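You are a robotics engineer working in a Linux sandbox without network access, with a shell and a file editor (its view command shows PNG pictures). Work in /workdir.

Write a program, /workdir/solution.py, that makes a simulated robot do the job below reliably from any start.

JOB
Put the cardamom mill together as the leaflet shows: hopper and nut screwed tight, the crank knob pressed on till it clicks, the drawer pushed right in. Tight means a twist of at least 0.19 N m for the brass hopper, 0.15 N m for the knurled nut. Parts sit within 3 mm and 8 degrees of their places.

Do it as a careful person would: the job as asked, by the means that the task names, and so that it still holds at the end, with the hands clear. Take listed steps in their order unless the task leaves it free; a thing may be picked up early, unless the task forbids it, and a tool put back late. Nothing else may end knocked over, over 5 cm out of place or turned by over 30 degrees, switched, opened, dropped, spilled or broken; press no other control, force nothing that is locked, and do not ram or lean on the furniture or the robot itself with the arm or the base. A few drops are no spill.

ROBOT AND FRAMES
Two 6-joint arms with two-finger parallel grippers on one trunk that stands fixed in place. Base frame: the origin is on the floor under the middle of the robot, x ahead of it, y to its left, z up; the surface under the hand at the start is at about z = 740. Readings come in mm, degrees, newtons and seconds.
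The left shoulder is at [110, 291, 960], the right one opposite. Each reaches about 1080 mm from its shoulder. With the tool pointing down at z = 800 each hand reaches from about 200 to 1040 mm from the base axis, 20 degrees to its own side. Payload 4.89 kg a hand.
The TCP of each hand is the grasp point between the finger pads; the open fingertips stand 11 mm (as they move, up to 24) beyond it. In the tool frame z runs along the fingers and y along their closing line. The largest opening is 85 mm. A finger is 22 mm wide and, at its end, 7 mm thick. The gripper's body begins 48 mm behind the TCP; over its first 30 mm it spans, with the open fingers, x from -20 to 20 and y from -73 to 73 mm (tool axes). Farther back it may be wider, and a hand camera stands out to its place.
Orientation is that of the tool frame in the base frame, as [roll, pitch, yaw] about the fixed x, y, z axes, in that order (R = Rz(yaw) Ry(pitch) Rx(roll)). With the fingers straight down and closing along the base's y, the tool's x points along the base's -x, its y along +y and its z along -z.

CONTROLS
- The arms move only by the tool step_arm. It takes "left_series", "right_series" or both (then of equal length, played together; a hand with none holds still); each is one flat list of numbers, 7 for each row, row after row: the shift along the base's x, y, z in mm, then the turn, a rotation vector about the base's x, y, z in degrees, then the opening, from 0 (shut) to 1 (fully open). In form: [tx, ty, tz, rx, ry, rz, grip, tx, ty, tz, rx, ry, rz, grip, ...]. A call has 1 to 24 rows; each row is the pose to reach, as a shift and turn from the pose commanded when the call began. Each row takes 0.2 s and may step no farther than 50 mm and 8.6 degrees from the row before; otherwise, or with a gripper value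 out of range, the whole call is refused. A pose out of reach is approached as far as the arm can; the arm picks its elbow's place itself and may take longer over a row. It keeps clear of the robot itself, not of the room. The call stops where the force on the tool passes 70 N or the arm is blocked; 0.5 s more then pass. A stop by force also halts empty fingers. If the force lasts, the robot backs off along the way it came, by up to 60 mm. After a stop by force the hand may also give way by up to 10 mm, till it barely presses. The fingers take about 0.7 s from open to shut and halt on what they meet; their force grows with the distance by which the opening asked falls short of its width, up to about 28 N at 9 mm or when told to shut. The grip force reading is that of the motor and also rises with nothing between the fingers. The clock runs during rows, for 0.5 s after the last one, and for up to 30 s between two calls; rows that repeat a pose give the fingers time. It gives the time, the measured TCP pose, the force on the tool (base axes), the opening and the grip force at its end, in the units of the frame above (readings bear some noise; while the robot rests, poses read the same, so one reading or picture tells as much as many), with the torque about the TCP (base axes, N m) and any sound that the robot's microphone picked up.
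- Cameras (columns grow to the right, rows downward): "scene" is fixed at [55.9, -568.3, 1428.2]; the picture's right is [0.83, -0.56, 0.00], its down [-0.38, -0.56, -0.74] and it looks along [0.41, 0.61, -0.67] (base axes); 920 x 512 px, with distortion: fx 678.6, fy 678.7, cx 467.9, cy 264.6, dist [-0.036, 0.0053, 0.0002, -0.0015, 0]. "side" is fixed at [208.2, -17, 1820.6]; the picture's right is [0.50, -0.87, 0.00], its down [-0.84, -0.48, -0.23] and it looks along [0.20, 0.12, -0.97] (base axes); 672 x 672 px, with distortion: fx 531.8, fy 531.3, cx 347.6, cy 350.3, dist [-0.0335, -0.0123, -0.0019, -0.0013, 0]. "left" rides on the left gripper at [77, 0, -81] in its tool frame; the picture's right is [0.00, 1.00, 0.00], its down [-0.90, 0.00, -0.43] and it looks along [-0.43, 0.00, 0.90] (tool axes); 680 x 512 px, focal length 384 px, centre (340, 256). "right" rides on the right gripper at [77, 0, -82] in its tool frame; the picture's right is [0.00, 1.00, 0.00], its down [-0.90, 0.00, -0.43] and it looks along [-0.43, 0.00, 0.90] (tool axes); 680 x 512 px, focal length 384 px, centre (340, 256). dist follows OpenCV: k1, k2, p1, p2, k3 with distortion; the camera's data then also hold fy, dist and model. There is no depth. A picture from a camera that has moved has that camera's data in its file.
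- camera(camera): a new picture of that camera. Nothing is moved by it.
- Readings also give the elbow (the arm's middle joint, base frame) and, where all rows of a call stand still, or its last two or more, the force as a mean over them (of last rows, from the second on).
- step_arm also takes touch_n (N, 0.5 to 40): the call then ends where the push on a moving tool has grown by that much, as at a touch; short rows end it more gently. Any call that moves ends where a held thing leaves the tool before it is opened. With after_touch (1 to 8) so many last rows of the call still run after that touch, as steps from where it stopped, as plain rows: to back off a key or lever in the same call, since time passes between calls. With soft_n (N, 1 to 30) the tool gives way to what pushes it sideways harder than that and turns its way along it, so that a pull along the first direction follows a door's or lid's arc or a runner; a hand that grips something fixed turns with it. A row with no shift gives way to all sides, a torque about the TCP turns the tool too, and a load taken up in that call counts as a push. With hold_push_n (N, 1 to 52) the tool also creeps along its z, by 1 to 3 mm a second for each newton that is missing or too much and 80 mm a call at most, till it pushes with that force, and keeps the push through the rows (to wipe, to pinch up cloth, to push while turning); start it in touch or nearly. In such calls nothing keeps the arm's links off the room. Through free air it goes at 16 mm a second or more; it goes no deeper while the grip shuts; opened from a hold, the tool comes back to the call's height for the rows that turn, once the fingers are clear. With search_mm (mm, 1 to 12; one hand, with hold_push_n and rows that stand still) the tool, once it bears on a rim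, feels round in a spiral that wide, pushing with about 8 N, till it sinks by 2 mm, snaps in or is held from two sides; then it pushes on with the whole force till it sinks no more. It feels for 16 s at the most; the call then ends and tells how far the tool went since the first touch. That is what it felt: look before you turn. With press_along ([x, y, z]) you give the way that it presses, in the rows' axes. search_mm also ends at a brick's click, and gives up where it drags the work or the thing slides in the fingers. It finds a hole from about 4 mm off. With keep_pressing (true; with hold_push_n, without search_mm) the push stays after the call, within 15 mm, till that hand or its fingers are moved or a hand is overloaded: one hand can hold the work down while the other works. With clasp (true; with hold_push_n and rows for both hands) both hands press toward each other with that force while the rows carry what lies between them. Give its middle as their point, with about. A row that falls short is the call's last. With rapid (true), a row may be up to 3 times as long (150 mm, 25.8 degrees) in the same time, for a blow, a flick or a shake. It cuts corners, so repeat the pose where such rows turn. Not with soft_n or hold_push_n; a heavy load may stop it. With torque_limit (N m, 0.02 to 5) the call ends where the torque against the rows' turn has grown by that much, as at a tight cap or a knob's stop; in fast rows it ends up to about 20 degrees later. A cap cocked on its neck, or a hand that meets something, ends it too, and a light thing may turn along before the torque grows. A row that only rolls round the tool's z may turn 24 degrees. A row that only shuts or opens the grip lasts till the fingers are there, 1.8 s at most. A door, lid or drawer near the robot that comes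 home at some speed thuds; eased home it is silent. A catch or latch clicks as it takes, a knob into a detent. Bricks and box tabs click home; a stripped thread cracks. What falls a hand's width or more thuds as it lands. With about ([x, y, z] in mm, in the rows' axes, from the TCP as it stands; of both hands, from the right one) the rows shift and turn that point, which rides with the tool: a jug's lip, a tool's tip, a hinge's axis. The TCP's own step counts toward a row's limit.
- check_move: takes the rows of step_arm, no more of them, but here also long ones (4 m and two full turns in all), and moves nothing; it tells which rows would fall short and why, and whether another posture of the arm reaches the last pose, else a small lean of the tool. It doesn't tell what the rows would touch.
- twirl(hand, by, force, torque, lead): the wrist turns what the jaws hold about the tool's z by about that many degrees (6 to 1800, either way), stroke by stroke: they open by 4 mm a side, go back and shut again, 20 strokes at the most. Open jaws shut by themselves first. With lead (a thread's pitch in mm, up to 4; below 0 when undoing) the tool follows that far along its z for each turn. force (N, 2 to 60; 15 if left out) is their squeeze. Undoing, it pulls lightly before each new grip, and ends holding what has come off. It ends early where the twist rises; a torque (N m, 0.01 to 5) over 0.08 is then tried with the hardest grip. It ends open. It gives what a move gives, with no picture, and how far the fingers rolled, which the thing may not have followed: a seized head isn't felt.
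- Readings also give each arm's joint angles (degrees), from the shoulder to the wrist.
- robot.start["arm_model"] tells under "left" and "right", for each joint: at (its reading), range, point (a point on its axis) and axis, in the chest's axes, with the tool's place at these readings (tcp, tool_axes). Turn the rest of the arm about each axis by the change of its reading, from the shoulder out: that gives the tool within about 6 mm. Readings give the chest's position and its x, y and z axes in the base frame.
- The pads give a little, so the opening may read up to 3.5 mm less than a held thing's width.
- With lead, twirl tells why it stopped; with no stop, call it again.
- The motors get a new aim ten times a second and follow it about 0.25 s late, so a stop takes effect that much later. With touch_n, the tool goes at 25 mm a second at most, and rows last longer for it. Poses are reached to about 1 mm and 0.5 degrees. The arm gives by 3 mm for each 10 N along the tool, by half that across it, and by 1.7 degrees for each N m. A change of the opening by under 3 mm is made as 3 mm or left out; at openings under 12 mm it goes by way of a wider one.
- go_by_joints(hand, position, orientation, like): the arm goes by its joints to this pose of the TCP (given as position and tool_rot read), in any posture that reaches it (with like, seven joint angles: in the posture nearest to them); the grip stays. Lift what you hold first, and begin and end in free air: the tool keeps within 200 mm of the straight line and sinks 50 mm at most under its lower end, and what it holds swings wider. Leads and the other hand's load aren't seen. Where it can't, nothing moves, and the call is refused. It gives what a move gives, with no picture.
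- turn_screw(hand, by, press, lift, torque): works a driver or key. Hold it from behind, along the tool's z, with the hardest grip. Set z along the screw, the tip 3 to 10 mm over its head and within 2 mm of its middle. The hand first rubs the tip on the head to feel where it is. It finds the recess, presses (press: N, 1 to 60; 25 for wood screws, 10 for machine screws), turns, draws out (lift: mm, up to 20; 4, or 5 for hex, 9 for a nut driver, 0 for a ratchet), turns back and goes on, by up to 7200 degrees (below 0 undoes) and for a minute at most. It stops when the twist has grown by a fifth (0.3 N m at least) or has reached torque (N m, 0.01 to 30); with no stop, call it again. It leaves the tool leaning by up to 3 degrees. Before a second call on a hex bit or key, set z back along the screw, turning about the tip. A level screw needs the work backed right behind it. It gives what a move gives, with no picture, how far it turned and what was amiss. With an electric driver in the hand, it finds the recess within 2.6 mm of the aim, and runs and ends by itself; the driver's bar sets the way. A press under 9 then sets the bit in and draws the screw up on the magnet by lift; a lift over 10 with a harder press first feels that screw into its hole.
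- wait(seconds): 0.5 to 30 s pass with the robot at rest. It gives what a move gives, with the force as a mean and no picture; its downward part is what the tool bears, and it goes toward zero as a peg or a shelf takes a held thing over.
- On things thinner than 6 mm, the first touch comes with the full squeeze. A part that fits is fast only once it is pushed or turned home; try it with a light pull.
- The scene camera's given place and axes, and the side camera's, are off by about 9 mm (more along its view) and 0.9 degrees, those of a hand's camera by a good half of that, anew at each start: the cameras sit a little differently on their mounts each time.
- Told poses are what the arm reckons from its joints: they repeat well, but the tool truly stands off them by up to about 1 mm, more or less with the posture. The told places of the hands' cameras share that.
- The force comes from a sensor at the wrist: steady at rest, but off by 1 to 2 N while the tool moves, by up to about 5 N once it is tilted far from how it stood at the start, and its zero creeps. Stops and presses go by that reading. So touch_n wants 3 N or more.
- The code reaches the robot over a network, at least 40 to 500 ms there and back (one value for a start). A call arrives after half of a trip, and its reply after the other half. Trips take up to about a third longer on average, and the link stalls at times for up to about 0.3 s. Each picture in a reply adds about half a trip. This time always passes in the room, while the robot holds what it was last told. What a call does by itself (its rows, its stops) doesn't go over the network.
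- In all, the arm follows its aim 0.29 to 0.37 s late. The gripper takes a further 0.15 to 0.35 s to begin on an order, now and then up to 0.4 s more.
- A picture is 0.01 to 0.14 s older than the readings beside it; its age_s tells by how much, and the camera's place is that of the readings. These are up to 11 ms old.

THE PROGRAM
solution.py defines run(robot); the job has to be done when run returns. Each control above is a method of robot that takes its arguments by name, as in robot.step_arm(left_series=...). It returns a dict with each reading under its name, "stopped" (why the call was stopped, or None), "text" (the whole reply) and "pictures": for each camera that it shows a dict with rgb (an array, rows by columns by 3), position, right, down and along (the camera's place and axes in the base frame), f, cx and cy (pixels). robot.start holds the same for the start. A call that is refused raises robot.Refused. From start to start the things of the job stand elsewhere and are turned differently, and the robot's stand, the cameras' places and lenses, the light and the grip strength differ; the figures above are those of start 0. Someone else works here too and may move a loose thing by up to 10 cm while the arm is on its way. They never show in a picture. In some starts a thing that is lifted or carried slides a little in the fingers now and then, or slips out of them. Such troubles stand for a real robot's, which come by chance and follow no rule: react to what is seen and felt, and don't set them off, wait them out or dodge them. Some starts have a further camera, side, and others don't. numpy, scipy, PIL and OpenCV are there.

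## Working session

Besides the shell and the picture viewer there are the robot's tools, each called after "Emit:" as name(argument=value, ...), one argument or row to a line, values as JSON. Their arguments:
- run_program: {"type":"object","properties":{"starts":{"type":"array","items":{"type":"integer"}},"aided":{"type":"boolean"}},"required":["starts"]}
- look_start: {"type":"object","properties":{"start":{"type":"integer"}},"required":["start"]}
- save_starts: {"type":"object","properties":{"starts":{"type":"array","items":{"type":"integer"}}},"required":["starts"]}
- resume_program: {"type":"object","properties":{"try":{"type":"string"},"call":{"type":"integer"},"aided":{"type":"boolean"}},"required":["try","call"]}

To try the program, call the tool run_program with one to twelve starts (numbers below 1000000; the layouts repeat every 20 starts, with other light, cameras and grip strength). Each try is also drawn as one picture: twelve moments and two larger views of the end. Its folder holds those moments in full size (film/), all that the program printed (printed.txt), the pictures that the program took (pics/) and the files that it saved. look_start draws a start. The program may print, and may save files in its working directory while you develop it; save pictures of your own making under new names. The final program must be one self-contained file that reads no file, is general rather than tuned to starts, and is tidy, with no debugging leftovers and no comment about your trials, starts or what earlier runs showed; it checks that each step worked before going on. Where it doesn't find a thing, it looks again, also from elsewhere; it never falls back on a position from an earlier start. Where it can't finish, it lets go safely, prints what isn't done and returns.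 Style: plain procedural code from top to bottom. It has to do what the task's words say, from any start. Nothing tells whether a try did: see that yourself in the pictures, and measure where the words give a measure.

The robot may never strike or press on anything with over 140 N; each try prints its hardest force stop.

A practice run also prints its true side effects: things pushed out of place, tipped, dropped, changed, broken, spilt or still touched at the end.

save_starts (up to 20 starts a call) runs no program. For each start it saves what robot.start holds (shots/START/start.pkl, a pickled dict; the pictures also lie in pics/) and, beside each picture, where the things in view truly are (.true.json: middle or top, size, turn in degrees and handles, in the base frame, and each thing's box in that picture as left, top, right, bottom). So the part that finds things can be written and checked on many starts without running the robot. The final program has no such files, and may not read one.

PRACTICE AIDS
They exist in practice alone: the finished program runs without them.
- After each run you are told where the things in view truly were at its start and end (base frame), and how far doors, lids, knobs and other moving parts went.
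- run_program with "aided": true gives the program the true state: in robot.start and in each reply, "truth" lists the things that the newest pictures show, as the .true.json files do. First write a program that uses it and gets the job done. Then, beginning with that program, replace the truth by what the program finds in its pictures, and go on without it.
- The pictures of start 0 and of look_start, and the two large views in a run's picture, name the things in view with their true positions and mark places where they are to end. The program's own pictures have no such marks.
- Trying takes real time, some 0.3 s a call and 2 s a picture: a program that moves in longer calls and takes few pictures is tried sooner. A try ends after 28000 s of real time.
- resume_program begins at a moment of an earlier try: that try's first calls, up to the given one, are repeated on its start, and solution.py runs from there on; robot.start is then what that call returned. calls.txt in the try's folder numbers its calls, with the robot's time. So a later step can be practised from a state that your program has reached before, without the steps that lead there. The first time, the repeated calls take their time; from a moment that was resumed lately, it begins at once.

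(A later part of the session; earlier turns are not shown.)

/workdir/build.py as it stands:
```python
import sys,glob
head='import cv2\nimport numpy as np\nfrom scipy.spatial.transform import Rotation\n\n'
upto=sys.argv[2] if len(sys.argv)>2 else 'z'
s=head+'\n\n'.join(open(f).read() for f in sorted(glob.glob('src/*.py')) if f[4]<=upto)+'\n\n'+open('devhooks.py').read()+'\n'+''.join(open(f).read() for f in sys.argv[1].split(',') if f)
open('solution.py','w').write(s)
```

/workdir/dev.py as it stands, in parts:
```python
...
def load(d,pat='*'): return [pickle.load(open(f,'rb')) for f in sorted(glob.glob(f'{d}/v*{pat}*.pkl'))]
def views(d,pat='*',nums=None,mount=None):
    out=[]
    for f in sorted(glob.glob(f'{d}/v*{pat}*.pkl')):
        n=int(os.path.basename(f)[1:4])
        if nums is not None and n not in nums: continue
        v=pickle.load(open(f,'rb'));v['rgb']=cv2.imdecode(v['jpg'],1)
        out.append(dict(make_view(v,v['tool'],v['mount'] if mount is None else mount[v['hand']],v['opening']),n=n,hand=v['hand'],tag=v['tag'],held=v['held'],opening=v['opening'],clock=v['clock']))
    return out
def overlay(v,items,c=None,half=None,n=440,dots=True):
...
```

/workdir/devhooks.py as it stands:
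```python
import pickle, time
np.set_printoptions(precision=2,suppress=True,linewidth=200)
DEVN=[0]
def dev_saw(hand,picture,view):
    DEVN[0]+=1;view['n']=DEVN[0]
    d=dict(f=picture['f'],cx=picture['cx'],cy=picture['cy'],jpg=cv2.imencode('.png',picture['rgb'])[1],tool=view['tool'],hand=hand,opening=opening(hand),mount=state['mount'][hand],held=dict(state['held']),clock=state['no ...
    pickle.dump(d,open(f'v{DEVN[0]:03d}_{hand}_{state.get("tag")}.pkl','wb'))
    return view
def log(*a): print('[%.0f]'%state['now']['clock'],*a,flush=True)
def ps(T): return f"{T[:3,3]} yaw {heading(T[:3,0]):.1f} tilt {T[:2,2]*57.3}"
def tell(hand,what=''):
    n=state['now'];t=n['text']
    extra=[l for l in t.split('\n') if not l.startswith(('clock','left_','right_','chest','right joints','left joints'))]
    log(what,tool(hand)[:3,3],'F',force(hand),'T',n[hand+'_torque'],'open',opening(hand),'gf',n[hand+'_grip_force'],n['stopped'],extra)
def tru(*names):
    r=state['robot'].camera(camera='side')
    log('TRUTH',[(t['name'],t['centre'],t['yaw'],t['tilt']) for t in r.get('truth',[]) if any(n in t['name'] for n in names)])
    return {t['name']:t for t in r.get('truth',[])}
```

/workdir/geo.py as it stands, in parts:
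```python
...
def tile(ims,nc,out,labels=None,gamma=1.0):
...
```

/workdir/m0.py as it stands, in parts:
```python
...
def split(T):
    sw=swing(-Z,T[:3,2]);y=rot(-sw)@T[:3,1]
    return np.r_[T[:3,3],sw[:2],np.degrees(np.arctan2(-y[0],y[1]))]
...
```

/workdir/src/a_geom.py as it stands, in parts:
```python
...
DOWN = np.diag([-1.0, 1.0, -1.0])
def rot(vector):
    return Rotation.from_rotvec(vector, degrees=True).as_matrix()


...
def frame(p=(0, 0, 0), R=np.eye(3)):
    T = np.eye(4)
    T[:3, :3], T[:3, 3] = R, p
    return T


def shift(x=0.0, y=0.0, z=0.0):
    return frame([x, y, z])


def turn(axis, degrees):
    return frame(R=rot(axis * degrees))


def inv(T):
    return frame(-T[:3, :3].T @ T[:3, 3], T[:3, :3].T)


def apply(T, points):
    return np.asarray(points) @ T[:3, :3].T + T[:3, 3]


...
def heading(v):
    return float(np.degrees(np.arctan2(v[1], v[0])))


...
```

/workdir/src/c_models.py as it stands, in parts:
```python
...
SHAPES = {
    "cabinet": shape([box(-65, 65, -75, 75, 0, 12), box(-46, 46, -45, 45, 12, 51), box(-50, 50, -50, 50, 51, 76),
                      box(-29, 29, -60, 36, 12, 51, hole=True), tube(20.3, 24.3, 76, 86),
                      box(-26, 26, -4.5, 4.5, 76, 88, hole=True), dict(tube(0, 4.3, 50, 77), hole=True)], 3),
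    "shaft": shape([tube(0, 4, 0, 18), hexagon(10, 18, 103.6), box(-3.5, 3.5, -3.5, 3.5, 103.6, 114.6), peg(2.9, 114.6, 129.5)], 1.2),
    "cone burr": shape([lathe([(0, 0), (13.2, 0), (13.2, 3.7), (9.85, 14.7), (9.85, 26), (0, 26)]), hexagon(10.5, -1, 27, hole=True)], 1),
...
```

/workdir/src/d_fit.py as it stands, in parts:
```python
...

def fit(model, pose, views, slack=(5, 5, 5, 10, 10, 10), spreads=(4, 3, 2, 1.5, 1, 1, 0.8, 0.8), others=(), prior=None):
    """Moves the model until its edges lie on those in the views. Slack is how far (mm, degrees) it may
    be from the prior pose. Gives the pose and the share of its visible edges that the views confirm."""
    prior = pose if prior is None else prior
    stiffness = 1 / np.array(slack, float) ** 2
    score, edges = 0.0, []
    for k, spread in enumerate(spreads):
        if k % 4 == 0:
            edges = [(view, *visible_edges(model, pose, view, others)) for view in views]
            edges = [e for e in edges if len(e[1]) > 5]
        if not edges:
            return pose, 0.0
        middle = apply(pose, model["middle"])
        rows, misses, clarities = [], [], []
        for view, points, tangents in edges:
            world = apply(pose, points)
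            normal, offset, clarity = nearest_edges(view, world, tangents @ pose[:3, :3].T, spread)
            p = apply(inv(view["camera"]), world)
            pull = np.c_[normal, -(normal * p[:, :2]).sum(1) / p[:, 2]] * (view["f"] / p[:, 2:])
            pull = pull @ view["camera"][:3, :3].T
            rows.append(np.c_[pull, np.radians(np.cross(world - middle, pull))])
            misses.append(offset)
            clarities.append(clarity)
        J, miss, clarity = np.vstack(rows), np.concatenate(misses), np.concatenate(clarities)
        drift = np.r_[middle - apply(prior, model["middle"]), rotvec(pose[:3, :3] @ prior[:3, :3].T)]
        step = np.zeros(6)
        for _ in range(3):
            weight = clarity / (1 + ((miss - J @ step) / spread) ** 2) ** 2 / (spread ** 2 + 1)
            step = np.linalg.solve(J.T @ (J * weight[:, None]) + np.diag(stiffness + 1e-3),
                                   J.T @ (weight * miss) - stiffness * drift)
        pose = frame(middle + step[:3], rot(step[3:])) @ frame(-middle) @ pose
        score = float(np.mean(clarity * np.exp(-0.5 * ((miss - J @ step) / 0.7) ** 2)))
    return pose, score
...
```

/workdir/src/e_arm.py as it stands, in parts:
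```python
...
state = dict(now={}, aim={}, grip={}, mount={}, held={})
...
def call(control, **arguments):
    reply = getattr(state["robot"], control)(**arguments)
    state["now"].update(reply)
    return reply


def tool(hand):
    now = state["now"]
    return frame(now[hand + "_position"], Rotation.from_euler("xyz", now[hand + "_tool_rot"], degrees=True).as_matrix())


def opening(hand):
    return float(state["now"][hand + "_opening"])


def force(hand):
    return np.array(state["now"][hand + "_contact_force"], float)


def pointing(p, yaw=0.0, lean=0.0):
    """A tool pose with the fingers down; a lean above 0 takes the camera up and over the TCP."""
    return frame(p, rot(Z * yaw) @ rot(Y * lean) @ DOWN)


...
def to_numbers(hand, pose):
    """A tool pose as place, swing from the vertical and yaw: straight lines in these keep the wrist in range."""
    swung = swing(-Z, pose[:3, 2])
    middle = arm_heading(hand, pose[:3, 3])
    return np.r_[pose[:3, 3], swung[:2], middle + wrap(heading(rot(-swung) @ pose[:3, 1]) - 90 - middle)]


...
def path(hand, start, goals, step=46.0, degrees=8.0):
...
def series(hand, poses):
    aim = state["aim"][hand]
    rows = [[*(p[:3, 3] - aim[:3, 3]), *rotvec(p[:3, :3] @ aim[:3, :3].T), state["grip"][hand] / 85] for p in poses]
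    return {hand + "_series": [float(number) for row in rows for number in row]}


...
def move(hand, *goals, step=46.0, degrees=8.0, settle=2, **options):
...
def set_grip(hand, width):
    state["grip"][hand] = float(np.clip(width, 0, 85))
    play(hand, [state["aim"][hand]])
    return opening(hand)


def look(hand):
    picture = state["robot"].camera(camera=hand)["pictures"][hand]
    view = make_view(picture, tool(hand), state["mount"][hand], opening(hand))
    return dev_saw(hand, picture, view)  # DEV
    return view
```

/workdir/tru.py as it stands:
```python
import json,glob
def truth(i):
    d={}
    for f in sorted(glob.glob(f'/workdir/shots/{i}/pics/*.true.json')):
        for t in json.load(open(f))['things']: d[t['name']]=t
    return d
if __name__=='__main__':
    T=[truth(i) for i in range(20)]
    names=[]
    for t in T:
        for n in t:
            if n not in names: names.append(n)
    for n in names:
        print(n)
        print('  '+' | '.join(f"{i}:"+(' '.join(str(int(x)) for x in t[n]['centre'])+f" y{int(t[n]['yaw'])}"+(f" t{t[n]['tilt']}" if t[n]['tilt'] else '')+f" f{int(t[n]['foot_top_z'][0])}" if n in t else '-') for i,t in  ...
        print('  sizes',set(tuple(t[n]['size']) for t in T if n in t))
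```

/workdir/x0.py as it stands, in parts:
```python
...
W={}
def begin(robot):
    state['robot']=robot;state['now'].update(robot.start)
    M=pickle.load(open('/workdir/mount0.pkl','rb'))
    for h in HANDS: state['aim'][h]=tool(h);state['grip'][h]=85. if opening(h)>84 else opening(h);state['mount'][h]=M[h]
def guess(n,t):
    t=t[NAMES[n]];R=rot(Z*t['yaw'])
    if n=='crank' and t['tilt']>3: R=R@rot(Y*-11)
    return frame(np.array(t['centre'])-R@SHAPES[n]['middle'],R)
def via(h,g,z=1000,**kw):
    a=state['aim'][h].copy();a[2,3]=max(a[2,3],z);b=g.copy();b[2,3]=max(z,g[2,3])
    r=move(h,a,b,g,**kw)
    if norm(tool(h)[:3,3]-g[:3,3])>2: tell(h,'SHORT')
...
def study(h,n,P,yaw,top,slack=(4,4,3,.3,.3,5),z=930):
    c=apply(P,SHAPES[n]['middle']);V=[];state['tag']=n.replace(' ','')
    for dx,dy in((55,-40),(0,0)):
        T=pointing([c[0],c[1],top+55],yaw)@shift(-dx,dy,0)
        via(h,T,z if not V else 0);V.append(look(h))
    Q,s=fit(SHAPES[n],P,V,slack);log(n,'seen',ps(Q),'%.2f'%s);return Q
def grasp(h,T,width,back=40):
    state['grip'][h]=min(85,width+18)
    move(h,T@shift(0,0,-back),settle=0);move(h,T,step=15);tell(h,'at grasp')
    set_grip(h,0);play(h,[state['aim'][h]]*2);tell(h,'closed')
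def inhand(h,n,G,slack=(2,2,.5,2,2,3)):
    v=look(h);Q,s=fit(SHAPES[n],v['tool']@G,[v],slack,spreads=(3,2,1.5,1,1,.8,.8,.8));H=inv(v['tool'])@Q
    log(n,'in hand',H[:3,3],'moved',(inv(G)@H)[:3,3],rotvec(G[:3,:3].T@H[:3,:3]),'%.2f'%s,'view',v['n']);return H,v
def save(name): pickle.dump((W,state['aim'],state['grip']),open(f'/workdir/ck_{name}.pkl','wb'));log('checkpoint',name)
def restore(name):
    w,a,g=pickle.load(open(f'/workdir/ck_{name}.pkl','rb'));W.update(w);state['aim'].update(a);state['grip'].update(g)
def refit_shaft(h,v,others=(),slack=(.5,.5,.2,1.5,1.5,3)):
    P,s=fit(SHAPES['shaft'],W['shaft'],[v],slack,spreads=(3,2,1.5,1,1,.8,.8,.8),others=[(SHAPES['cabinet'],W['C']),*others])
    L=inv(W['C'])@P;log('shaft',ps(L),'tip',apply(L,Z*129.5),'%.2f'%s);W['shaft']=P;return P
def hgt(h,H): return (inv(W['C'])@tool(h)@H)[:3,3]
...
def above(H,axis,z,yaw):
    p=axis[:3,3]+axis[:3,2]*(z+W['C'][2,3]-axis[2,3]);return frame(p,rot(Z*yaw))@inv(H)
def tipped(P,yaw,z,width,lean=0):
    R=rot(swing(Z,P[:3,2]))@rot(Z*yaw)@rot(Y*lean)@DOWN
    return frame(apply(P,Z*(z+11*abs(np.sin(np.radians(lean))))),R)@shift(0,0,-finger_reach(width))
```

```bash
cd /workdir && cut -c1-330 runs/016_start0/printed.txt; tail -3 runs/016_start0/calls.txt
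```

```text
[352] washer seen [364.53 -82.93 757.6 ] yaw -89.9 tilt [0.05 0.03] 0.66
[359] at grasp [364.7 -82.7 780.4] F [0.  0.4 0.9] T [-0.07, 0.02, 0.01] open 40.4 gf 0.0 None []
[362] closed [365.1 -82.5 781.8] F [ 1.7 -0.5  3.5] T [0.04, 0.04, 0.01] open 22.0 gf 28.4 None []
[365] lifted [365.  -82.8 810.8] F [ 1.  -0.3  0.1] T [0.04, 0.17, -0.02] open 22.0 gf 27.5 None []
[373] washer in hand [ 0.43  0.11 24.25] moved [-0.08  0.41 -0.05] [-0.53  0.5  -0.  ] 0.70 view 3
[373] shaft [-0.76 -0.91 56.06] yaw -1.2 tilt [0.34 0.27] tip [  0.01  -0.29 185.55] 0.43
[376] hover [484.2  92.6 951.4] F [ 1.4 -0.6  0.4] T [0.07, 0.21, 0.01] open 21.6 gf 28.0 None []
[378] down [484.7  92.6 949.2] F [ 0.8 -0.6 -0.3] T [0.08, 0.13, 0.01] open 21.6 gf 28.1 stopped in row 4 (right hand): the force on the tool changed by as much as was asked; the commanded pose now lies on the row's line, as far along as the tool got ["stopped in row 4 (right hand): the force on the tool changed by as much as wa
[378] [ -0.87   1.78 185.71]
[396] search [484.4  93.  943.5] F [-0.5  0.5  8.7] T [0.04, -0.06, 0.0] open 20.4 gf 27.9 None ['the right tool went since the first touch: [-0.2, 0.1, -3.0]']
[396] [ -1.48   1.51 180.02]
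[0.04, -0.06, 0.0]
right_opening: 20.4
right_grip_force: 27.9
right_joint angles: [38.6, 26.7, 0.0, 86.4, 113.2, 89.4, 128.0]
right_elbow: [205.0, -294.9, 1340.0]
right joints allow a turn about the tool's z of: [40.0, -300.0]
the right tool went since the first touch: [-0.2, 0.1, -3.0]
chest position: [-0.1, 0.0, 960.1]
chest axes: [[1.0, 0.0, 0.0002], [0.0, 1.0, 0.0001], [-0.0002, -0.0001, 1.0]]
[396] washer in hand [ 0.57  0.42 24.38] moved [ 0.13 -0.3  -0.14] [-1.28  2.33  0.01] 0.38 view 5
[396] [ -1.58   1.82 179.88]
[399] opened [484.5  92.8 943.5] F [-0.4 -0.2 -0.2] T [0.01, -0.04, -0.01] open 45.6 gf 0.1 None []
[410] nut seen [427.56 -99.85 750.73] yaw 13.0 tilt [-0.05  0.03] 0.58
[414] at grasp [427.4 -99.5 777.7] F [ 0.5  0.4 -0.3] T [-0.05, 0.09, 0.0] open 45.6 gf 0.1 None []
[418] closed [427.4 -99.5 777.7] F [ 0.5  0.5 -0.3] T [-0.06, 0.09, 0.01] open 25.2 gf 28.1 None []
[421] lifted [427.6 -99.6 807.4] F [ 0.3  0.6 -0.1] T [-0.09, 0.08, -0.01] open 25.2 gf 27.7 None []
[426] nut in hand [ 0.13  0.15 27.4 ] moved [-0.1   0.44 -0.43] [ 0.38  1.39 -0.  ] 0.56 view 9
[426] shaft [-0.71 -1.26 56.07] yaw -1.5 tilt [0.27 0.76] tip [ -0.1    0.45 185.56] 0.32
[429] hover [485.4  92.6 954.8] F [ 0.5 -0.3 -0.1] T [0.04, 0.11, 0.01] open 25.2 gf 27.7 None []
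[430] down [485.6  92.8 952.8] F [ 0.3 -0.5  0.2] T [0.03, 0.07, 0.02] open 24.1 gf 28.1 stopped in row 4 (right hand): the force on the tool changed by as much as was asked; the commanded pose now lies on the row's line, as far along as the tool got ["stopped in row 4 (right hand): the force on the tool changed by as much as wa
[430] [ -1.29   2.66 186.17]
[449] search [479.9  89.4 948.8] F [ 9.4 -2.1  7.4] T [-0.04, -0.32, 0.01] open 24.1 gf 28.4 None ['the right tool went since the first touch: [-6.0, -3.6, -4.0]']
[449] [  1.84  -2.91 182.16]
.04, -0.32, 0.01]
right_opening: 24.1
right_grip_force: 28.4
right_joint angles: [38.7, 25.1, 0.0, 88.6, 115.4, 89.8, -51.1]
right_elbow: [196.0, -302.1, 1345.0]
right joints allow a turn about the tool's z of: [220.0, -120.0]
the right tool went since the first touch: [-6.0, -3.6, -4.0]
chest position: [0.1, 0.0, 960.1]
chest axes: [[1.0, 0.0, -0.0001], [0.0, 1.0, 0.0001], [0.0001, -0.0001, 1.0]]
[449] nut in hand [ 0.02 -0.02 27.25] moved [ 0.07 -0.19  0.16] [-0.37  1.84  0.01] 0.65 view 11
[449] [  1.75  -2.74 182.32]
[449] checkpoint nut_on
[449] TRUTH [('mill cabinet', [485.0, 90.0, 783.0], -85.0, 0), ('mill shaft', [483.0, 91.0, 861.0], -72.0, 2), ('crank arm', [492.0, 58.0, 910.0], -72.0, 5), ('thick washer', [481.0, 91.0, 914.0], 70.0, 5), ('knurled nut', [481.0, 91.0, 929.0], 113.0, 2), ('crank knob', [365.0, -187.0, 767.0], 89.0, 0)]
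[452] turned [477.9  89.4 948.3] F [ 7.1 -1.   3.3] T [-0.13, -0.04, 0.02] open 24.1 gf 28.3 None []
[452] [  1.25  -4.35 181.84] 0.13491367395263154
[452] TRUTH [('mill cabinet', [484.0, 91.0, 783.0], -85.0, 0), ('mill shaft', [482.0, 90.0, 861.0], -75.0, 2), ('crank arm', [490.0, 57.0, 909.0], -75.0, 5), ('knurled nut', [480.0, 90.0, 929.0], 23.0, 2)]
[484] twirl [479.5  87.2 947.9] F [ 0.6 -0.9 -0.5] T [0.13, 0.12, 0.02] open 37.2 gf 0.0 None ['fingers rolled: 360.0', 'strokes: 4']
[484] [  3.08  -3.4  181.45] -0.17381341414240126
[484] TRUTH [('mill cabinet', [483.0, 91.0, 783.0], -85.0, 0), ('mill shaft', [483.0, 91.0, 861.0], 116.0, 0), ('crank arm', [468.0, 122.0, 909.0], 116.0, 5), ('knurled nut', [483.0, 91.0, 928.0], 22.0, 0)]
[516] twirl [482.7  86.7 948.1] F [-0.5 -0.1 -0.1] T [0.02, -0.04, 0.01] open 37.2 gf 0.0 None ['fingers rolled: 360.0', 'strokes: 4']
[516] [  3.64  -0.18 181.67] -0.565430046557978
[516] TRUTH [('mill cabinet', [483.0, 91.0, 783.0], -85.0, 0), ('mill shaft', [484.0, 90.0, 861.0], -75.0, 1), ('crank arm', [493.0, 56.0, 909.0], -75.0, 6), ('knurled nut', [484.0, 89.0, 928.0], 22.0, 1)]
[548] twirl [483.9  87.1 947.9] F [1.3 0.3 0. ] T [-0.05, 0.2, 0.02] open 37.2 gf 0.1 None ['fingers rolled: 360.0', 'strokes: 4']
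[548] [  3.16   0.93 181.48] -0.47206293108566655
[548] TRUTH [('mill cabinet', [483.0, 91.0, 783.0], -85.0, 0), ('mill shaft', [484.0, 91.0, 861.0], 54.0, 1), ('crank arm', [505.0, 119.0, 909.0], 54.0, 6), ('knurled nut', [485.0, 91.0, 928.0], 22.0, 1)]
192 548.4 s twirl
193 548.8 s camera
194 549.6 s camera
```

```bash
cd /workdir
cat > x9.py <<'EOF'
def peck(h,H,S,yaw,top,seat):
    for dx,dy in [(0,0),(1,0),(-1,0),(0,1),(0,-1),(1,1),(-1,-1),(1,-1),(-1,1)]:
        S2=shift(dx,dy)@S
        move(h,above(H,S2,top+6,yaw),step=10,settle=0);move(h,above(H,S2,top+2.5,yaw),step=10)
        move(h,above(H,S2,seat-4,yaw),step=2,touch_n=3);tell(h,'down');z=hgt(h,H);log(dx,dy,z)
        if z[2]<top-1.5: return
def run(robot):
    begin(robot);restore('crank');T=W['T'];C=W['C'];h='right';K=W['crank']
    others=[(SHAPES['lid'],C@shift(0,0,141.8))]
    a=state['aim'][h];move(h,shift(0,0,-69.5)@a,step=15);set_grip(h,0)
    move(h,state['aim'][h]@turn(Z,-100),state['aim'][h]@turn(Z,-195));set_grip(h,40);move(h,shift(0,0,70)@state['aim'][h]);v=look(h)
    K,s=fit(SHAPES['crank'],K@turn(Z,195),[v],(1,1,2,2,2,5));log('crank',ps(inv(C)@K),s);W['crank']=K
    W['shaft']=W['shaft']@turn(Z,195)
    for n,zt,seat,w in(('washer',-0.5,171.4,22),('nut',4,175.4,26)):
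        P=study(h,n,guess(n,T),0,765,z=1000)
        G=tipped(P,90 if n=='washer' else 0,zt,w);grasp(h,G,w);H=inv(tool(h))@P
        move(h,shift(0,0,30)@G,step=10);tell(h,'lifted')
        yaw=heading(P[:3,0])-(0 if n=='washer' else -90)
        via(h,above(H,W['shaft'],205,yaw),1000)
        H,v=inhand(h,n,H);S=refit_shaft(h,v,[(SHAPES[n],v['tool']@H),(SHAPES['crank'],K)]+others,(.3,.3,.2,.5,.5,3))
        peck(h,H,S,yaw,185.5,seat);look(h)
        if n=='nut': break
        set_grip(h,45);tell(h,'opened');move(h,shift(0,0,70)@state['aim'][h]);v=look(h)
    W['H']=H;save('nut_on')
    tru('shaft','cabinet','crank','nut','washer')
    g='left';set_grip(g,45)
    for lean in (40,50,60,70):
      for flip in (0,180):
        F=frame(apply(K,[64,0,8]),rot(Z*heading(K[:3,0]))@rot(Y*lean)@DOWN@rot(Z*flip))@shift(0,0,-23)
        r=robot.check_move(**series(g,[F@shift(0,0,-60),F]));log(lean,flip,to_numbers(g,F),r['text'])
EOF
python3 build.py x0.py,x9.py
```

```text
(no output)
```

Emit:
resume_program(
  try="014_start0",
  call=146,
  aided=true,
)

```text
start 0: the program ran to its end; ended at 511 s after 99 calls; force stops 0; side effects: mill nut is still touched; picture: runs/017_start0/film.png
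truly, at the start (base frame, mm): mill cabinet middle [482.0, 92.0, 783.0], turned -84.0 degrees; mill shaft middle [515.0, -83.0, 815.0], turned -90.0 degrees; cone burr middle [578.0, -221.0, 753.0], turned -50.0 degrees; ring burr middle [544.0, 286.0, 761.0], turned -132.0 degrees; bearing ring middle [438.0, 275.0, 757.0], turned -95.0 degrees; hopper lid middle [304.0, 429.0, 755.0], turned -54.0 degrees; crank arm middle [368.0, -220.0, 760.0], turned 47.0 degrees; thick washer middle [365.0, -83.0, 760.0], turned -90.0 degrees; mill drawer middle [268.0, 311.0, 767.0], turned 116.0 degrees; brass hopper middle [508.0, 477.0, 769.0], turned -60.0 degrees; knurled nut middle [429.0, -100.0, 757.0], turned 13.0 degrees; crank knob middle [440.0, -167.0, 767.0], turned 90.0 degrees; leaflet middle [721.0, 98.0, 873.0], turned -83.0 degrees; draining board middle [405.0, -125.0, 753.0], turned -90.0 degrees; bamboo board middle [405.0, 335.0, 745.0], turned -90.0 degrees
truly, at the end (base frame, mm): mill cabinet middle [483.0, 92.0, 783.0], turned -85.0 degrees; mill shaft middle [483.0, 94.0, 861.0], turned 105.0 degrees; bearing ring middle [483.0, 94.0, 875.0], turned -81.0 degrees; hopper lid middle [483.0, 94.0, 887.0], turned -51.0 degrees; crank arm middle [474.0, 128.0, 908.0], turned 105.0 degrees; thick washer middle [459.0, 82.0, 894.0], turned -38.0 degrees; mill drawer middle [268.0, 311.0, 767.0], turned 116.0 degrees; brass hopper middle [483.0, 92.0, 845.0], turned 10.0 degrees; knurled nut middle [481.0, 92.0, 933.0], turned 113.0 degrees; crank knob middle [440.0, -167.0, 767.0], turned 90.0 degrees; leaflet middle [721.0, 98.0, 873.0], turned -83.0 degrees; draining board middle [405.0, -125.0, 753.0], turned -90.0 degrees; bamboo board middle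 [405.0, 335.0, 745.0], turned -90.0 degrees
d in row 4 (right hand): the force on the tool changed by as much as was asked; the commanded pose now lies on the row's line, as far along as the tool got"]
[489] 1 1 [ -0.35  -0.28 185.75]
[494] down [481.3  89.8 952.3] F [ 0.8 -0.2  0.5] T [0.0, 0.14, 0.01] open 24.1 gf 27.7 stopped in row 4 (right hand): the force on the tool changed by as much as was asked; the commanded pose now lies on the row's line, as far along as the tool got ["stopped in row 4 (right hand): the force on the tool changed by as much as was asked; the commanded pose now lies on the row's line, as far along as the tool got"]
[494] -1 -1 [  1.22  -1.71 185.66]
[499] down [482.7  90.4 952.3] F [ 0.9 -0.1  0.3] T [0.01, 0.16, 0.0] open 24.1 gf 28.1 stopped in row 4 (right hand): the force on the tool changed by as much as was asked; the commanded pose now lies on the row's line, as far along as the tool got ["stopped in row 4 (right hand): the force on the tool changed by as much as was asked; the commanded pose now lies on the row's line, as far along as the tool got"]
[499] 1 -1 [  0.95  -0.41 185.65]
[503] down [480.9  91.4 952.3] F [-0.1  0.   0. ] T [-0.01, 0.0, 0.01] open 24.1 gf 28.0 stopped in row 3 (right hand): the force on the tool changed by as much as was asked; the commanded pose now lies on the row's line, as far along as the tool got ["stopped in row 3 (right hand): the force on the tool changed by as much as was asked; the commanded pose now lies on the row's line, as far along as the tool got"]
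[503] -1 1 [ -0.23  -2.11 185.65]
[503] checkpoint nut_on
[503] TRUTH [('mill cabinet', [483.0, 92.0, 783.0], -85.0, 0), ('mill shaft', [483.0, 94.0, 861.0], 105.0, 2), ('crank arm', [474.0, 128.0, 908.0], 105.0, 7), ('thick washer', [459.0, 82.0, 894.0], -38.0, 180), ('knurled nut', [481.0, 92.0, 933.0], 113.0, 3), ('crank knob', [440.0, -167.0, 767.0], 90.0, 0)]
[507] 40 0 [457.97 167.85 931.04 -37.94 -12.66 108.45] every row is in reach
[507] 40 180 [457.97 167.85 931.04 -37.94 -12.66 -71.55] every row is in reach
[507] 50 0 [457.07 170.54 928.2  -47.43 -15.83 108.45] every row is in reach
[507] 50 180 [457.07 170.54 928.2  -47.43 -15.83 -71.55] every row is in reach
[507] 60 0 [456.34 172.72 924.92 -56.92 -18.99 108.45] every row is in reach
[507] 60 180 [456.34 172.72 924.92 -56.92 -18.99 -71.55] every row is in reach
[507] 70 0 [455.81 174.33 921.29 -66.4  -22.16 108.45] every row is in reach
[507] 70 180 [455.81 174.33 921.29 -66.4  -22.16 -71.55] every row is in reach
```

```bash
cd /workdir && cut -c1-330 runs/017_start0/printed.txt; tail -3 runs/017_start0/calls.txt
```

```text
[361] crank [ -1.6    0.31 163.35] yaw -167.5 tilt [ 3.13 -2.32] 0.32818958732855774
[371] washer seen [364.46 -82.75 757.39] yaw -89.9 tilt [0.06 0.02] 0.69
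[377] at grasp [364.8 -82.7 780.6] F [ 1.3 -0.5  0.1] T [0.07, 0.21, 0.02] open 40.4 gf 0.0 None []
[381] closed [365.2 -82.6 781.8] F [ 2.2 -0.7  2.3] T [0.07, 0.14, 0.01] open 22.0 gf 27.2 None []
[383] lifted [364.6 -83.  810.7] F [ 0.5  0.1 -0.2] T [-0.03, 0.09, -0.01] open 22.0 gf 27.6 None []
[387] washer in hand [ 0.44  0.07 24.46] moved [ 0.21  0.59 -0.05] [-0.01 -1.41  0.  ] 0.65 view 4
[387] shaft [-0.84 -0.31 56.05] yaw -165.5 tilt [ 0.44 -0.47] tip [  0.16  -1.36 185.54] 0.28
[392] down [482.1  91.7 949.5] F [-0.1 -0.2  0.4] T [0.04, 0.0, 0.01] open 22.0 gf 27.5 stopped in row 4 (right hand): the force on the tool changed by as much as was asked; the commanded pose now lies on the row's line, as far along as the tool got ["stopped in row 4 (right hand): the force on the tool changed by as much as was
[392] 0 0 [ -0.07  -1.05 185.8 ]
[397] down [483.   91.2 949.3] F [-0.2 -0.1  0.3] T [-0.01, -0.01, 0.01] open 22.0 gf 28.3 stopped in row 4 (right hand): the force on the tool changed by as much as was asked; the commanded pose now lies on the row's line, as far along as the tool got ["stopped in row 4 (right hand): the force on the tool changed by as much as 
[397] 1 0 [  0.52  -0.21 185.6 ]
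[402] down [480.8  91.3 949.3] F [ 0.1 -0.1  1.4] T [0.01, 0.03, 0.01] open 22.0 gf 28.1 stopped in row 4 (right hand): the force on the tool changed by as much as was asked; the commanded pose now lies on the row's line, as far along as the tool got ["stopped in row 4 (right hand): the force on the tool changed by as much as wa
[402] -1 0 [  0.19  -2.38 185.59]
[406] down [481.7  92.5 949.1] F [ 0.7 -0.8  0.4] T [0.08, 0.12, 0.02] open 22.0 gf 28.1 stopped in row 4 (right hand): the force on the tool changed by as much as was asked; the commanded pose now lies on the row's line, as far along as the tool got ["stopped in row 4 (right hand): the force on the tool changed by as much as wa
[406] 0 1 [ -0.91  -1.36 185.4 ]
[411] down [481.5  90.3 949.2] F [ 0.7 -0.7  0.8] T [0.06, 0.12, 0.02] open 22.0 gf 28.3 stopped in row 3 (right hand): the force on the tool changed by as much as was asked; the commanded pose now lies on the row's line, as far along as the tool got ["stopped in row 3 (right hand): the force on the tool changed by as much as wa
[411] 0 -1 [  1.42  -1.93 185.49]
[416] down [483.4  92.8 949.1] F [ 0.4 -0.6  1.1] T [0.05, 0.1, 0.02] open 22.0 gf 27.8 stopped in row 3 (right hand): the force on the tool changed by as much as was asked; the commanded pose now lies on the row's line, as far along as the tool got ["stopped in row 3 (right hand): the force on the tool changed by as much as was
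[416] 1 1 [ -1.03   0.36 185.4 ]
[421] down [480.4  90.4 948.9] F [0.  0.  0.6] T [-0.03, 0.03, 0.0] open 22.0 gf 28.0 stopped in row 4 (right hand): the force on the tool changed by as much as was asked; the commanded pose now lies on the row's line, as far along as the tool got ["stopped in row 4 (right hand): the force on the tool changed by as much as was a
[421] -1 -1 [  1.05  -2.87 185.19]
[426] down [482.9  90.4 949. ] F [ 0.5 -0.6  0.3] T [0.07, 0.12, 0.01] open 22.0 gf 27.8 stopped in row 4 (right hand): the force on the tool changed by as much as was asked; the commanded pose now lies on the row's line, as far along as the tool got ["stopped in row 4 (right hand): the force on the tool changed by as much as wa
[426] 1 -1 [  1.3   -0.39 185.3 ]
[431] down [480.4  92.1 949.3] F [ 0.5 -0.1  0.4] T [0.01, 0.1, 0.02] open 22.0 gf 27.7 stopped in row 4 (right hand): the force on the tool changed by as much as was asked; the commanded pose now lies on the row's line, as far along as the tool got ["stopped in row 4 (right hand): the force on the tool changed by as much as was
[431] -1 1 [ -0.64  -2.7  185.59]
[433] opened [480.4  92.1 949.2] F [ 0.8 -0.3  0.2] T [0.04, 0.13, 0.01] open 44.9 gf 0.1 None []
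[444] nut seen [427.97 -99.76 750.09] yaw 13.1 tilt [-0.07  0.06] 0.56
[448] at grasp [427.7 -99.2 777.2] F [ 0.2 -0.8 -0.1] T [0.09, 0.04, 0.02] open 44.9 gf 0.1 None []
[452] closed [427.7 -99.2 777.3] F [-0.1 -0.6 -0.1] T [0.09, 0.02, 0.02] open 25.2 gf 27.1 None []
[454] lifted [427.9 -99.7 807.3] F [ 0.4 -0.8 -0.5] T [0.11, 0.1, 0.0] open 25.2 gf 28.0 None []
[459] nut in hand [-0.16  0.17 27.41] moved [ 0.02  0.75 -0.19] [ 0.81  1.16 -0.  ] 0.59 view 9
[459] shaft [-0.97 -0.41 56.04] yaw -165.5 tilt [ 0.61 -0.33] tip [  0.41  -1.16 185.53] 0.10
[465] down [481.8  90.7 952.5] F [ 0.5 -0.7 -0.2] T [0.1, 0.1, 0.01] open 24.1 gf 27.9 stopped in row 3 (right hand): the force on the tool changed by as much as was asked; the commanded pose now lies on the row's line, as far along as the tool got ["stopped in row 3 (right hand): the force on the tool changed by as much as was 
[465] 0 0 [  0.55  -1.28 185.85]
[470] down [483.3  91.1 952.4] F [ 0.2 -0.3 -0.4] T [0.04, 0.03, 0.0] open 24.1 gf 28.0 stopped in row 4 (right hand): the force on the tool changed by as much as was asked; the commanded pose now lies on the row's line, as far along as the tool got ["stopped in row 4 (right hand): the force on the tool changed by as much as was
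[470] 1 0 [  0.31   0.25 185.75]
[474] down [480.5  90.4 952.4] F [ 0.8 -0.2  0.6] T [0.02, 0.13, 0.02] open 24.1 gf 28.0 stopped in row 4 (right hand): the force on the tool changed by as much as was asked; the commanded pose now lies on the row's line, as far along as the tool got ["stopped in row 4 (right hand): the force on the tool changed by as much as wa
[474] -1 0 [  0.72  -2.6  185.75]
[479] down [481.8  92.  952.3] F [0.6 0.  0.4] T [-0.02, 0.11, 0.03] open 24.1 gf 27.8 stopped in row 4 (right hand): the force on the tool changed by as much as was asked; the commanded pose now lies on the row's line, as far along as the tool got ["stopped in row 4 (right hand): the force on the tool changed by as much as was 
[479] 0 1 [ -0.92  -0.99 185.66]
[484] down [482.3  89.2 952.3] F [ 0.4 -0.5 -0.3] T [0.06, 0.1, 0.01] open 24.1 gf 27.6 stopped in row 3 (right hand): the force on the tool changed by as much as was asked; the commanded pose now lies on the row's line, as far along as the tool got ["stopped in row 3 (right hand): the force on the tool changed by as much as was
[484] 0 -1 [  2.1   -0.93 185.65]
[489] down [482.7  91.7 952.4] F [ 0.5 -0.6  0.8] T [0.05, 0.11, 0.01] open 24.1 gf 27.8 stopped in row 4 (right hand): the force on the tool changed by as much as was asked; the commanded pose now lies on the row's line, as far along as the tool got ["stopped in row 4 (right hand): the force on the tool changed by as much as wa
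[489] 1 1 [ -0.35  -0.28 185.75]
[494] down [481.3  89.8 952.3] F [ 0.8 -0.2  0.5] T [0.0, 0.14, 0.01] open 24.1 gf 27.7 stopped in row 4 (right hand): the force on the tool changed by as much as was asked; the commanded pose now lies on the row's line, as far along as the tool got ["stopped in row 4 (right hand): the force on the tool changed by as much as was
[494] -1 -1 [  1.22  -1.71 185.66]
[499] down [482.7  90.4 952.3] F [ 0.9 -0.1  0.3] T [0.01, 0.16, 0.0] open 24.1 gf 28.1 stopped in row 4 (right hand): the force on the tool changed by as much as was asked; the commanded pose now lies on the row's line, as far along as the tool got ["stopped in row 4 (right hand): the force on the tool changed by as much as was
[499] 1 -1 [  0.95  -0.41 185.65]
[503] down [480.9  91.4 952.3] F [-0.1  0.   0. ] T [-0.01, 0.0, 0.01] open 24.1 gf 28.0 stopped in row 3 (right hand): the force on the tool changed by as much as was asked; the commanded pose now lies on the row's line, as far along as the tool got ["stopped in row 3 (right hand): the force on the tool changed by as much as wa
[503] -1 1 [ -0.23  -2.11 185.65]
[503] checkpoint nut_on
[503] TRUTH [('mill cabinet', [483.0, 92.0, 783.0], -85.0, 0), ('mill shaft', [483.0, 94.0, 861.0], 105.0, 2), ('crank arm', [474.0, 128.0, 908.0], 105.0, 7), ('thick washer', [459.0, 82.0, 894.0], -38.0, 180), ('knurled nut', [481.0, 92.0, 933.0], 113.0, 3), ('crank knob', [440.0, -167.0, 767.0], 90.0, 0)]
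[507] 40 0 [457.97 167.85 931.04 -37.94 -12.66 108.45] every row is in reach
[507] 40 180 [457.97 167.85 931.04 -37.94 -12.66 -71.55] every row is in reach
[507] 50 0 [457.07 170.54 928.2  -47.43 -15.83 108.45] every row is in reach
[507] 50 180 [457.07 170.54 928.2  -47.43 -15.83 -71.55] every row is in reach
[507] 60 0 [456.34 172.72 924.92 -56.92 -18.99 108.45] every row is in reach
[507] 60 180 [456.34 172.72 924.92 -56.92 -18.99 -71.55] every row is in reach
[507] 70 0 [455.81 174.33 921.29 -66.4  -22.16 108.45] every row is in reach
[507] 70 180 [455.81 174.33 921.29 -66.4  -22.16 -71.55] every row is in reach
243 509.4 s check_move
244 510.1 s check_move
245 510.5 s check_move
```

```bash
cd /workdir && cat > /tmp/a.py <<'EOF'
import sys;sys.path.insert(0,'/workdir')
from dev import *
V=views('runs/017_start0')
W=pickle.load(open('ck_nut_on.pkl','rb'))[0];C=W['C']
ims=[overlay(v,[(SHAPES['crank'],W['crank'])],c=apply(C,Z*165),half=55,dots=d,n=500) for d in (0,1) for v in V if v['n'] in (1,4,5,9)]
tile(ims,4,'v/a.png')
EOF
python3 /tmp/a.py
```

```text
(no output)
```

View /workdir/v/a.png

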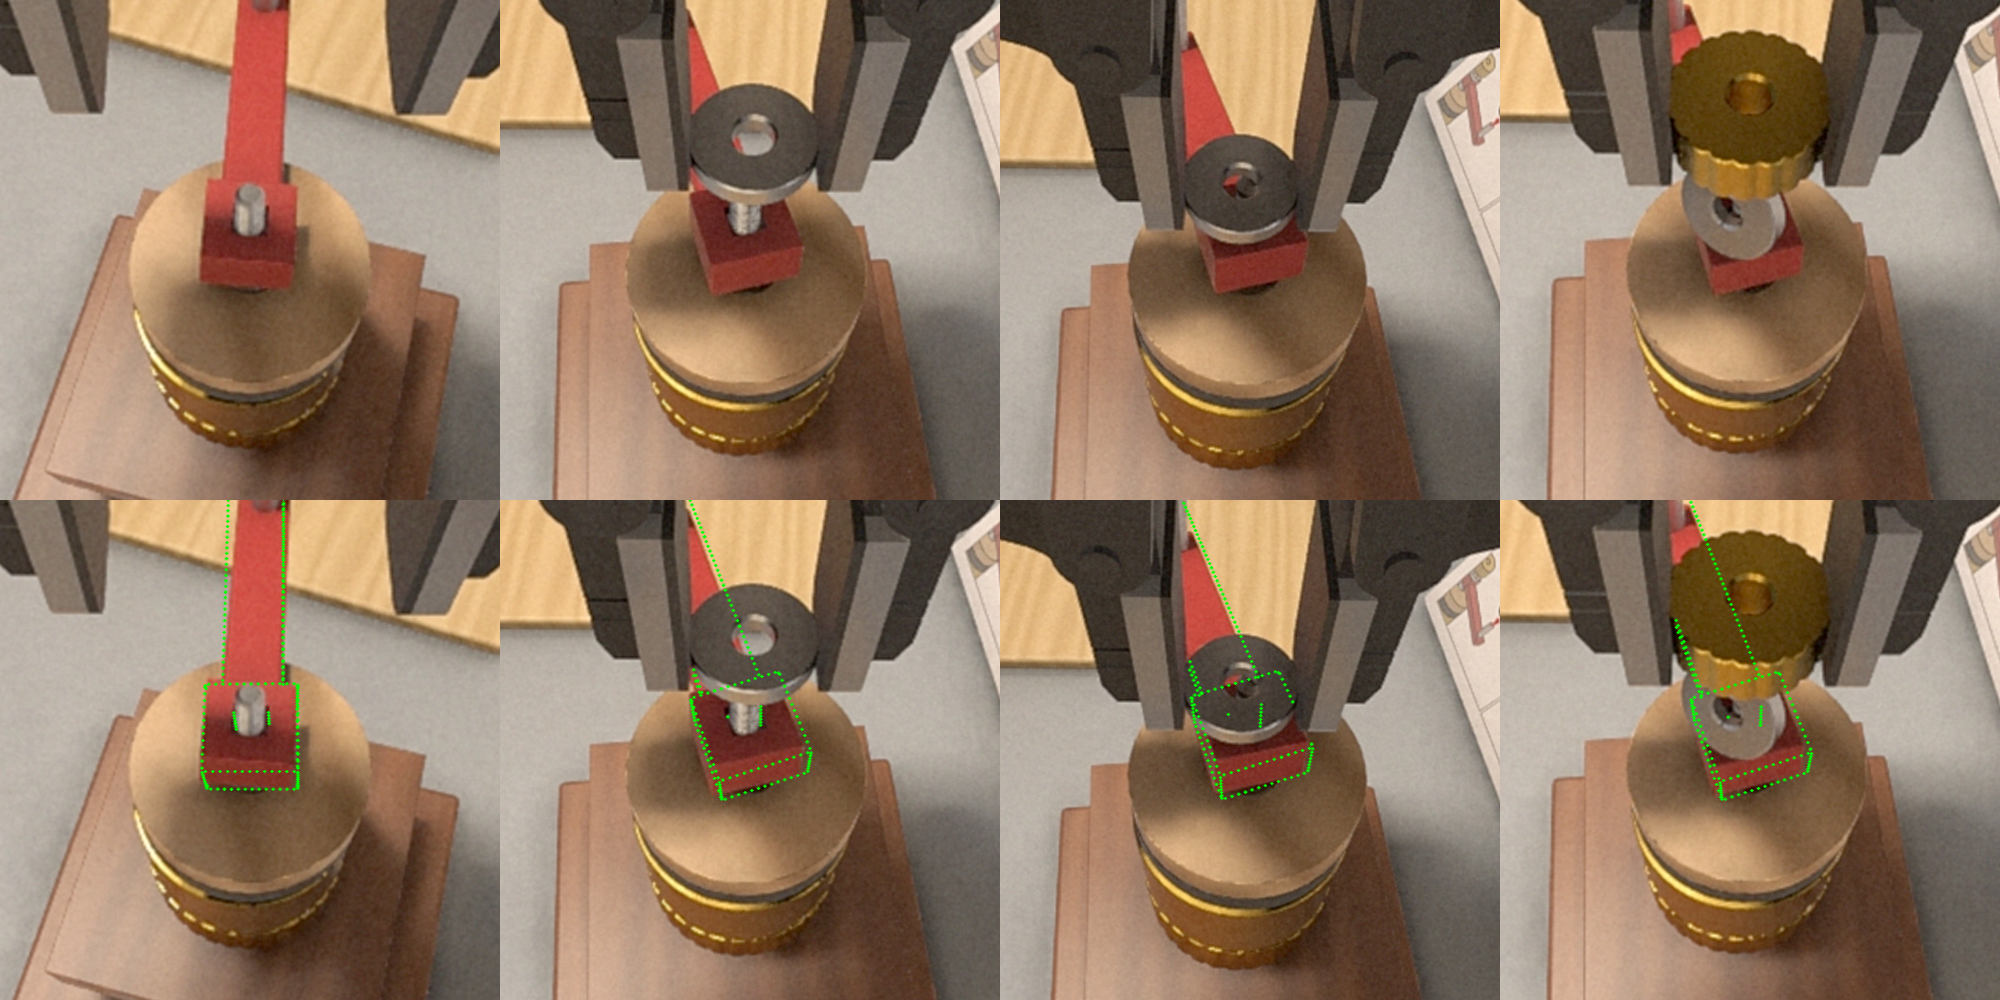

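```bash
cd /workdir && python3 - <<'EOF'
s=open('src/d_fit.py').read()
s=s.replace('middle = apply(pose, model["middle"])','middle = apply(pose, pivot)').replace('middle - apply(prior, model["middle"])','middle - apply(prior, pivot)')
s=s.replace('others=(), prior=None):','others=(), prior=None, pivot=None):').replace('    stiffness = 1 / np.array(slack','    pivot = model["middle"] if pivot is None else pivot\n    stiffness = 1 / np.array(slack')
open('src/d_fit.py','w').write(s)
EOF
cat >> x0.py <<'EOF'
def find_shaft(V,others,yaw):
    C=W['C'];base=frame(apply(C,Z*66),rot(Z*yaw));res=[];t=time.time()
    for a in (-1.6,-.8,0,.8,1.6):
        for b in (-1.6,-.8,0,.8,1.6):
            P=frame(base[:3,3],rot([a,b,0])@base[:3,:3])@shift(0,0,-10)
            res.append(fit(SHAPES['shaft'],P,V,(.2,.2,.3,2,2,3),(2,1.5,1,.8),others=[(SHAPES['cabinet'],C),*others],pivot=Z*10))
    res.sort(key=lambda r:-r[1]);P,s=res[0]
    log('shaft',[(apply(inv(C)@p,Z*129.5)[:2],round(s,2)) for p,s in res[:12:2]],'%.1fs'%(time.time()-t));W['shaft']=P;return P
def tell(hand,what=''):
    n=state['now'];t=n['text']
    extra=[l[:90] for l in t.split('\n') if not l.startswith(('clock','left_','right_','chest','right joints','left joints','stopped'))]
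    log(what,tool(hand)[:3,3],'F',force(hand),'T',n[hand+'_torque'],'open',opening(hand),'gf',n[hand+'_grip_force'],n['stopped'] and n['stopped'][:70],extra)
def peck(h,H,S,yaw,top,seat):
    for dx,dy in [(0,0),(1,0),(-1,0),(0,1),(0,-1),(1,1),(-1,-1),(1,-1),(-1,1)]:
        S2=shift(dx,dy)@S
        move(h,above(H,S2,top+6,yaw),step=10,settle=0);move(h,above(H,S2,top+2.5,yaw),step=10)
        move(h,above(H,S2,seat-4,yaw),step=2,touch_n=3);z=hgt(h,H);log('peck',dx,dy,z)
        if z[2]<top-1.5: return
EOF
cat > x9.py <<'EOF'
def run(robot):
    begin(robot);restore('crank');T=W['T'];C=W['C'];h='right';K=W['crank']
    others=[(SHAPES['lid'],C@shift(0,0,141.8))]
    a=state['aim'][h];move(h,shift(0,0,-69.5)@a,step=15);set_grip(h,0)
    move(h,state['aim'][h]@turn(Z,-100),state['aim'][h]@turn(Z,-195));set_grip(h,40);move(h,shift(0,0,70)@state['aim'][h])
    V=[]
    for yaw in (110,20):
        move(h,pointing(apply(C,Z*230),yaw)@shift(-25));V.append(look(h))
    K,s=max((fit(SHAPES['crank'],C@shift(0,0,160.5)@turn(Z,195)@turn(Y,a),V,(2,2,1,3,3,5),pivot=Z*6) for a in (0,3,6,9)),key=lambda r:r[1]);log('crank',ps(inv(C)@K),s);W['crank']=K
    others.append((SHAPES['crank'],K))
    S=find_shaft(V,others,heading(K[:3,0]));tru('shaft','crank arm')
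    for n,zt,seat,w in(('washer',-0.5,171.4,22),('nut',4,175.4,26)):
        P=study(h,n,guess(n,T),0,765,z=1000)
        G=tipped(P,90 if n=='washer' else 0,zt,w);grasp(h,G,w);H=inv(tool(h))@P
        move(h,shift(0,0,30)@G,step=10);tell(h,'lifted')
        yaw=heading(P[:3,0])-(0 if n=='washer' else -90)
        via(h,above(H,W['shaft'],205,yaw)@shift(-25),1000)
        H,v=inhand(h,n,H);S=find_shaft([v],[(SHAPES[n],v['tool']@H)]+others,heading(K[:3,0]))
        peck(h,H,S,yaw,185.5,seat);look(h)
        if n=='nut': break
        set_grip(h,45);tell(h,'opened');move(h,shift(0,0,70)@state['aim'][h]);v=look(h)
        others.append((SHAPES['washer'],K@shift(0,0,11.8)))
    W['H']=H;save('nut_on')
    tru('shaft','cabinet','crank','nut','washer')
    g='left';set_grip(g,45)
    F=frame(apply(K,[62,0,6]),rot(Z*heading(K[:3,0]))@rot(Y*55)@DOWN)@shift(0,0,-23)
    via(g,F@shift(0,0,-50),1000);v=look(g)
    K,s=fit(SHAPES['crank'],K,[v],(1,1,1,2,2,5),pivot=Z*6);log('crank',ps(inv(C)@K),s)
    F=frame(apply(K,[62,0,4]),rot(Z*heading(K[:3,0]))@rot(Y*55)@DOWN)@shift(0,0,-23)
    move(g,F,step=10);tell(g,'fork');set_grip(g,18);tell(g,'fork');look(g);save('fork')
    for k in range(4):
        r=call('twirl',hand=h,by=360,force=20,torque=0.22,lead=2);tell(h,'twirl');tell(g);log(hgt(h,H),to_numbers(h,tool(h))[5]);look(h);look(g)
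        tru('shaft','cabinet','crank arm','nut')
        if r['stopped']: break
EOF
python3 build.py x0.py,x9.py
```

```text
(no output)
```

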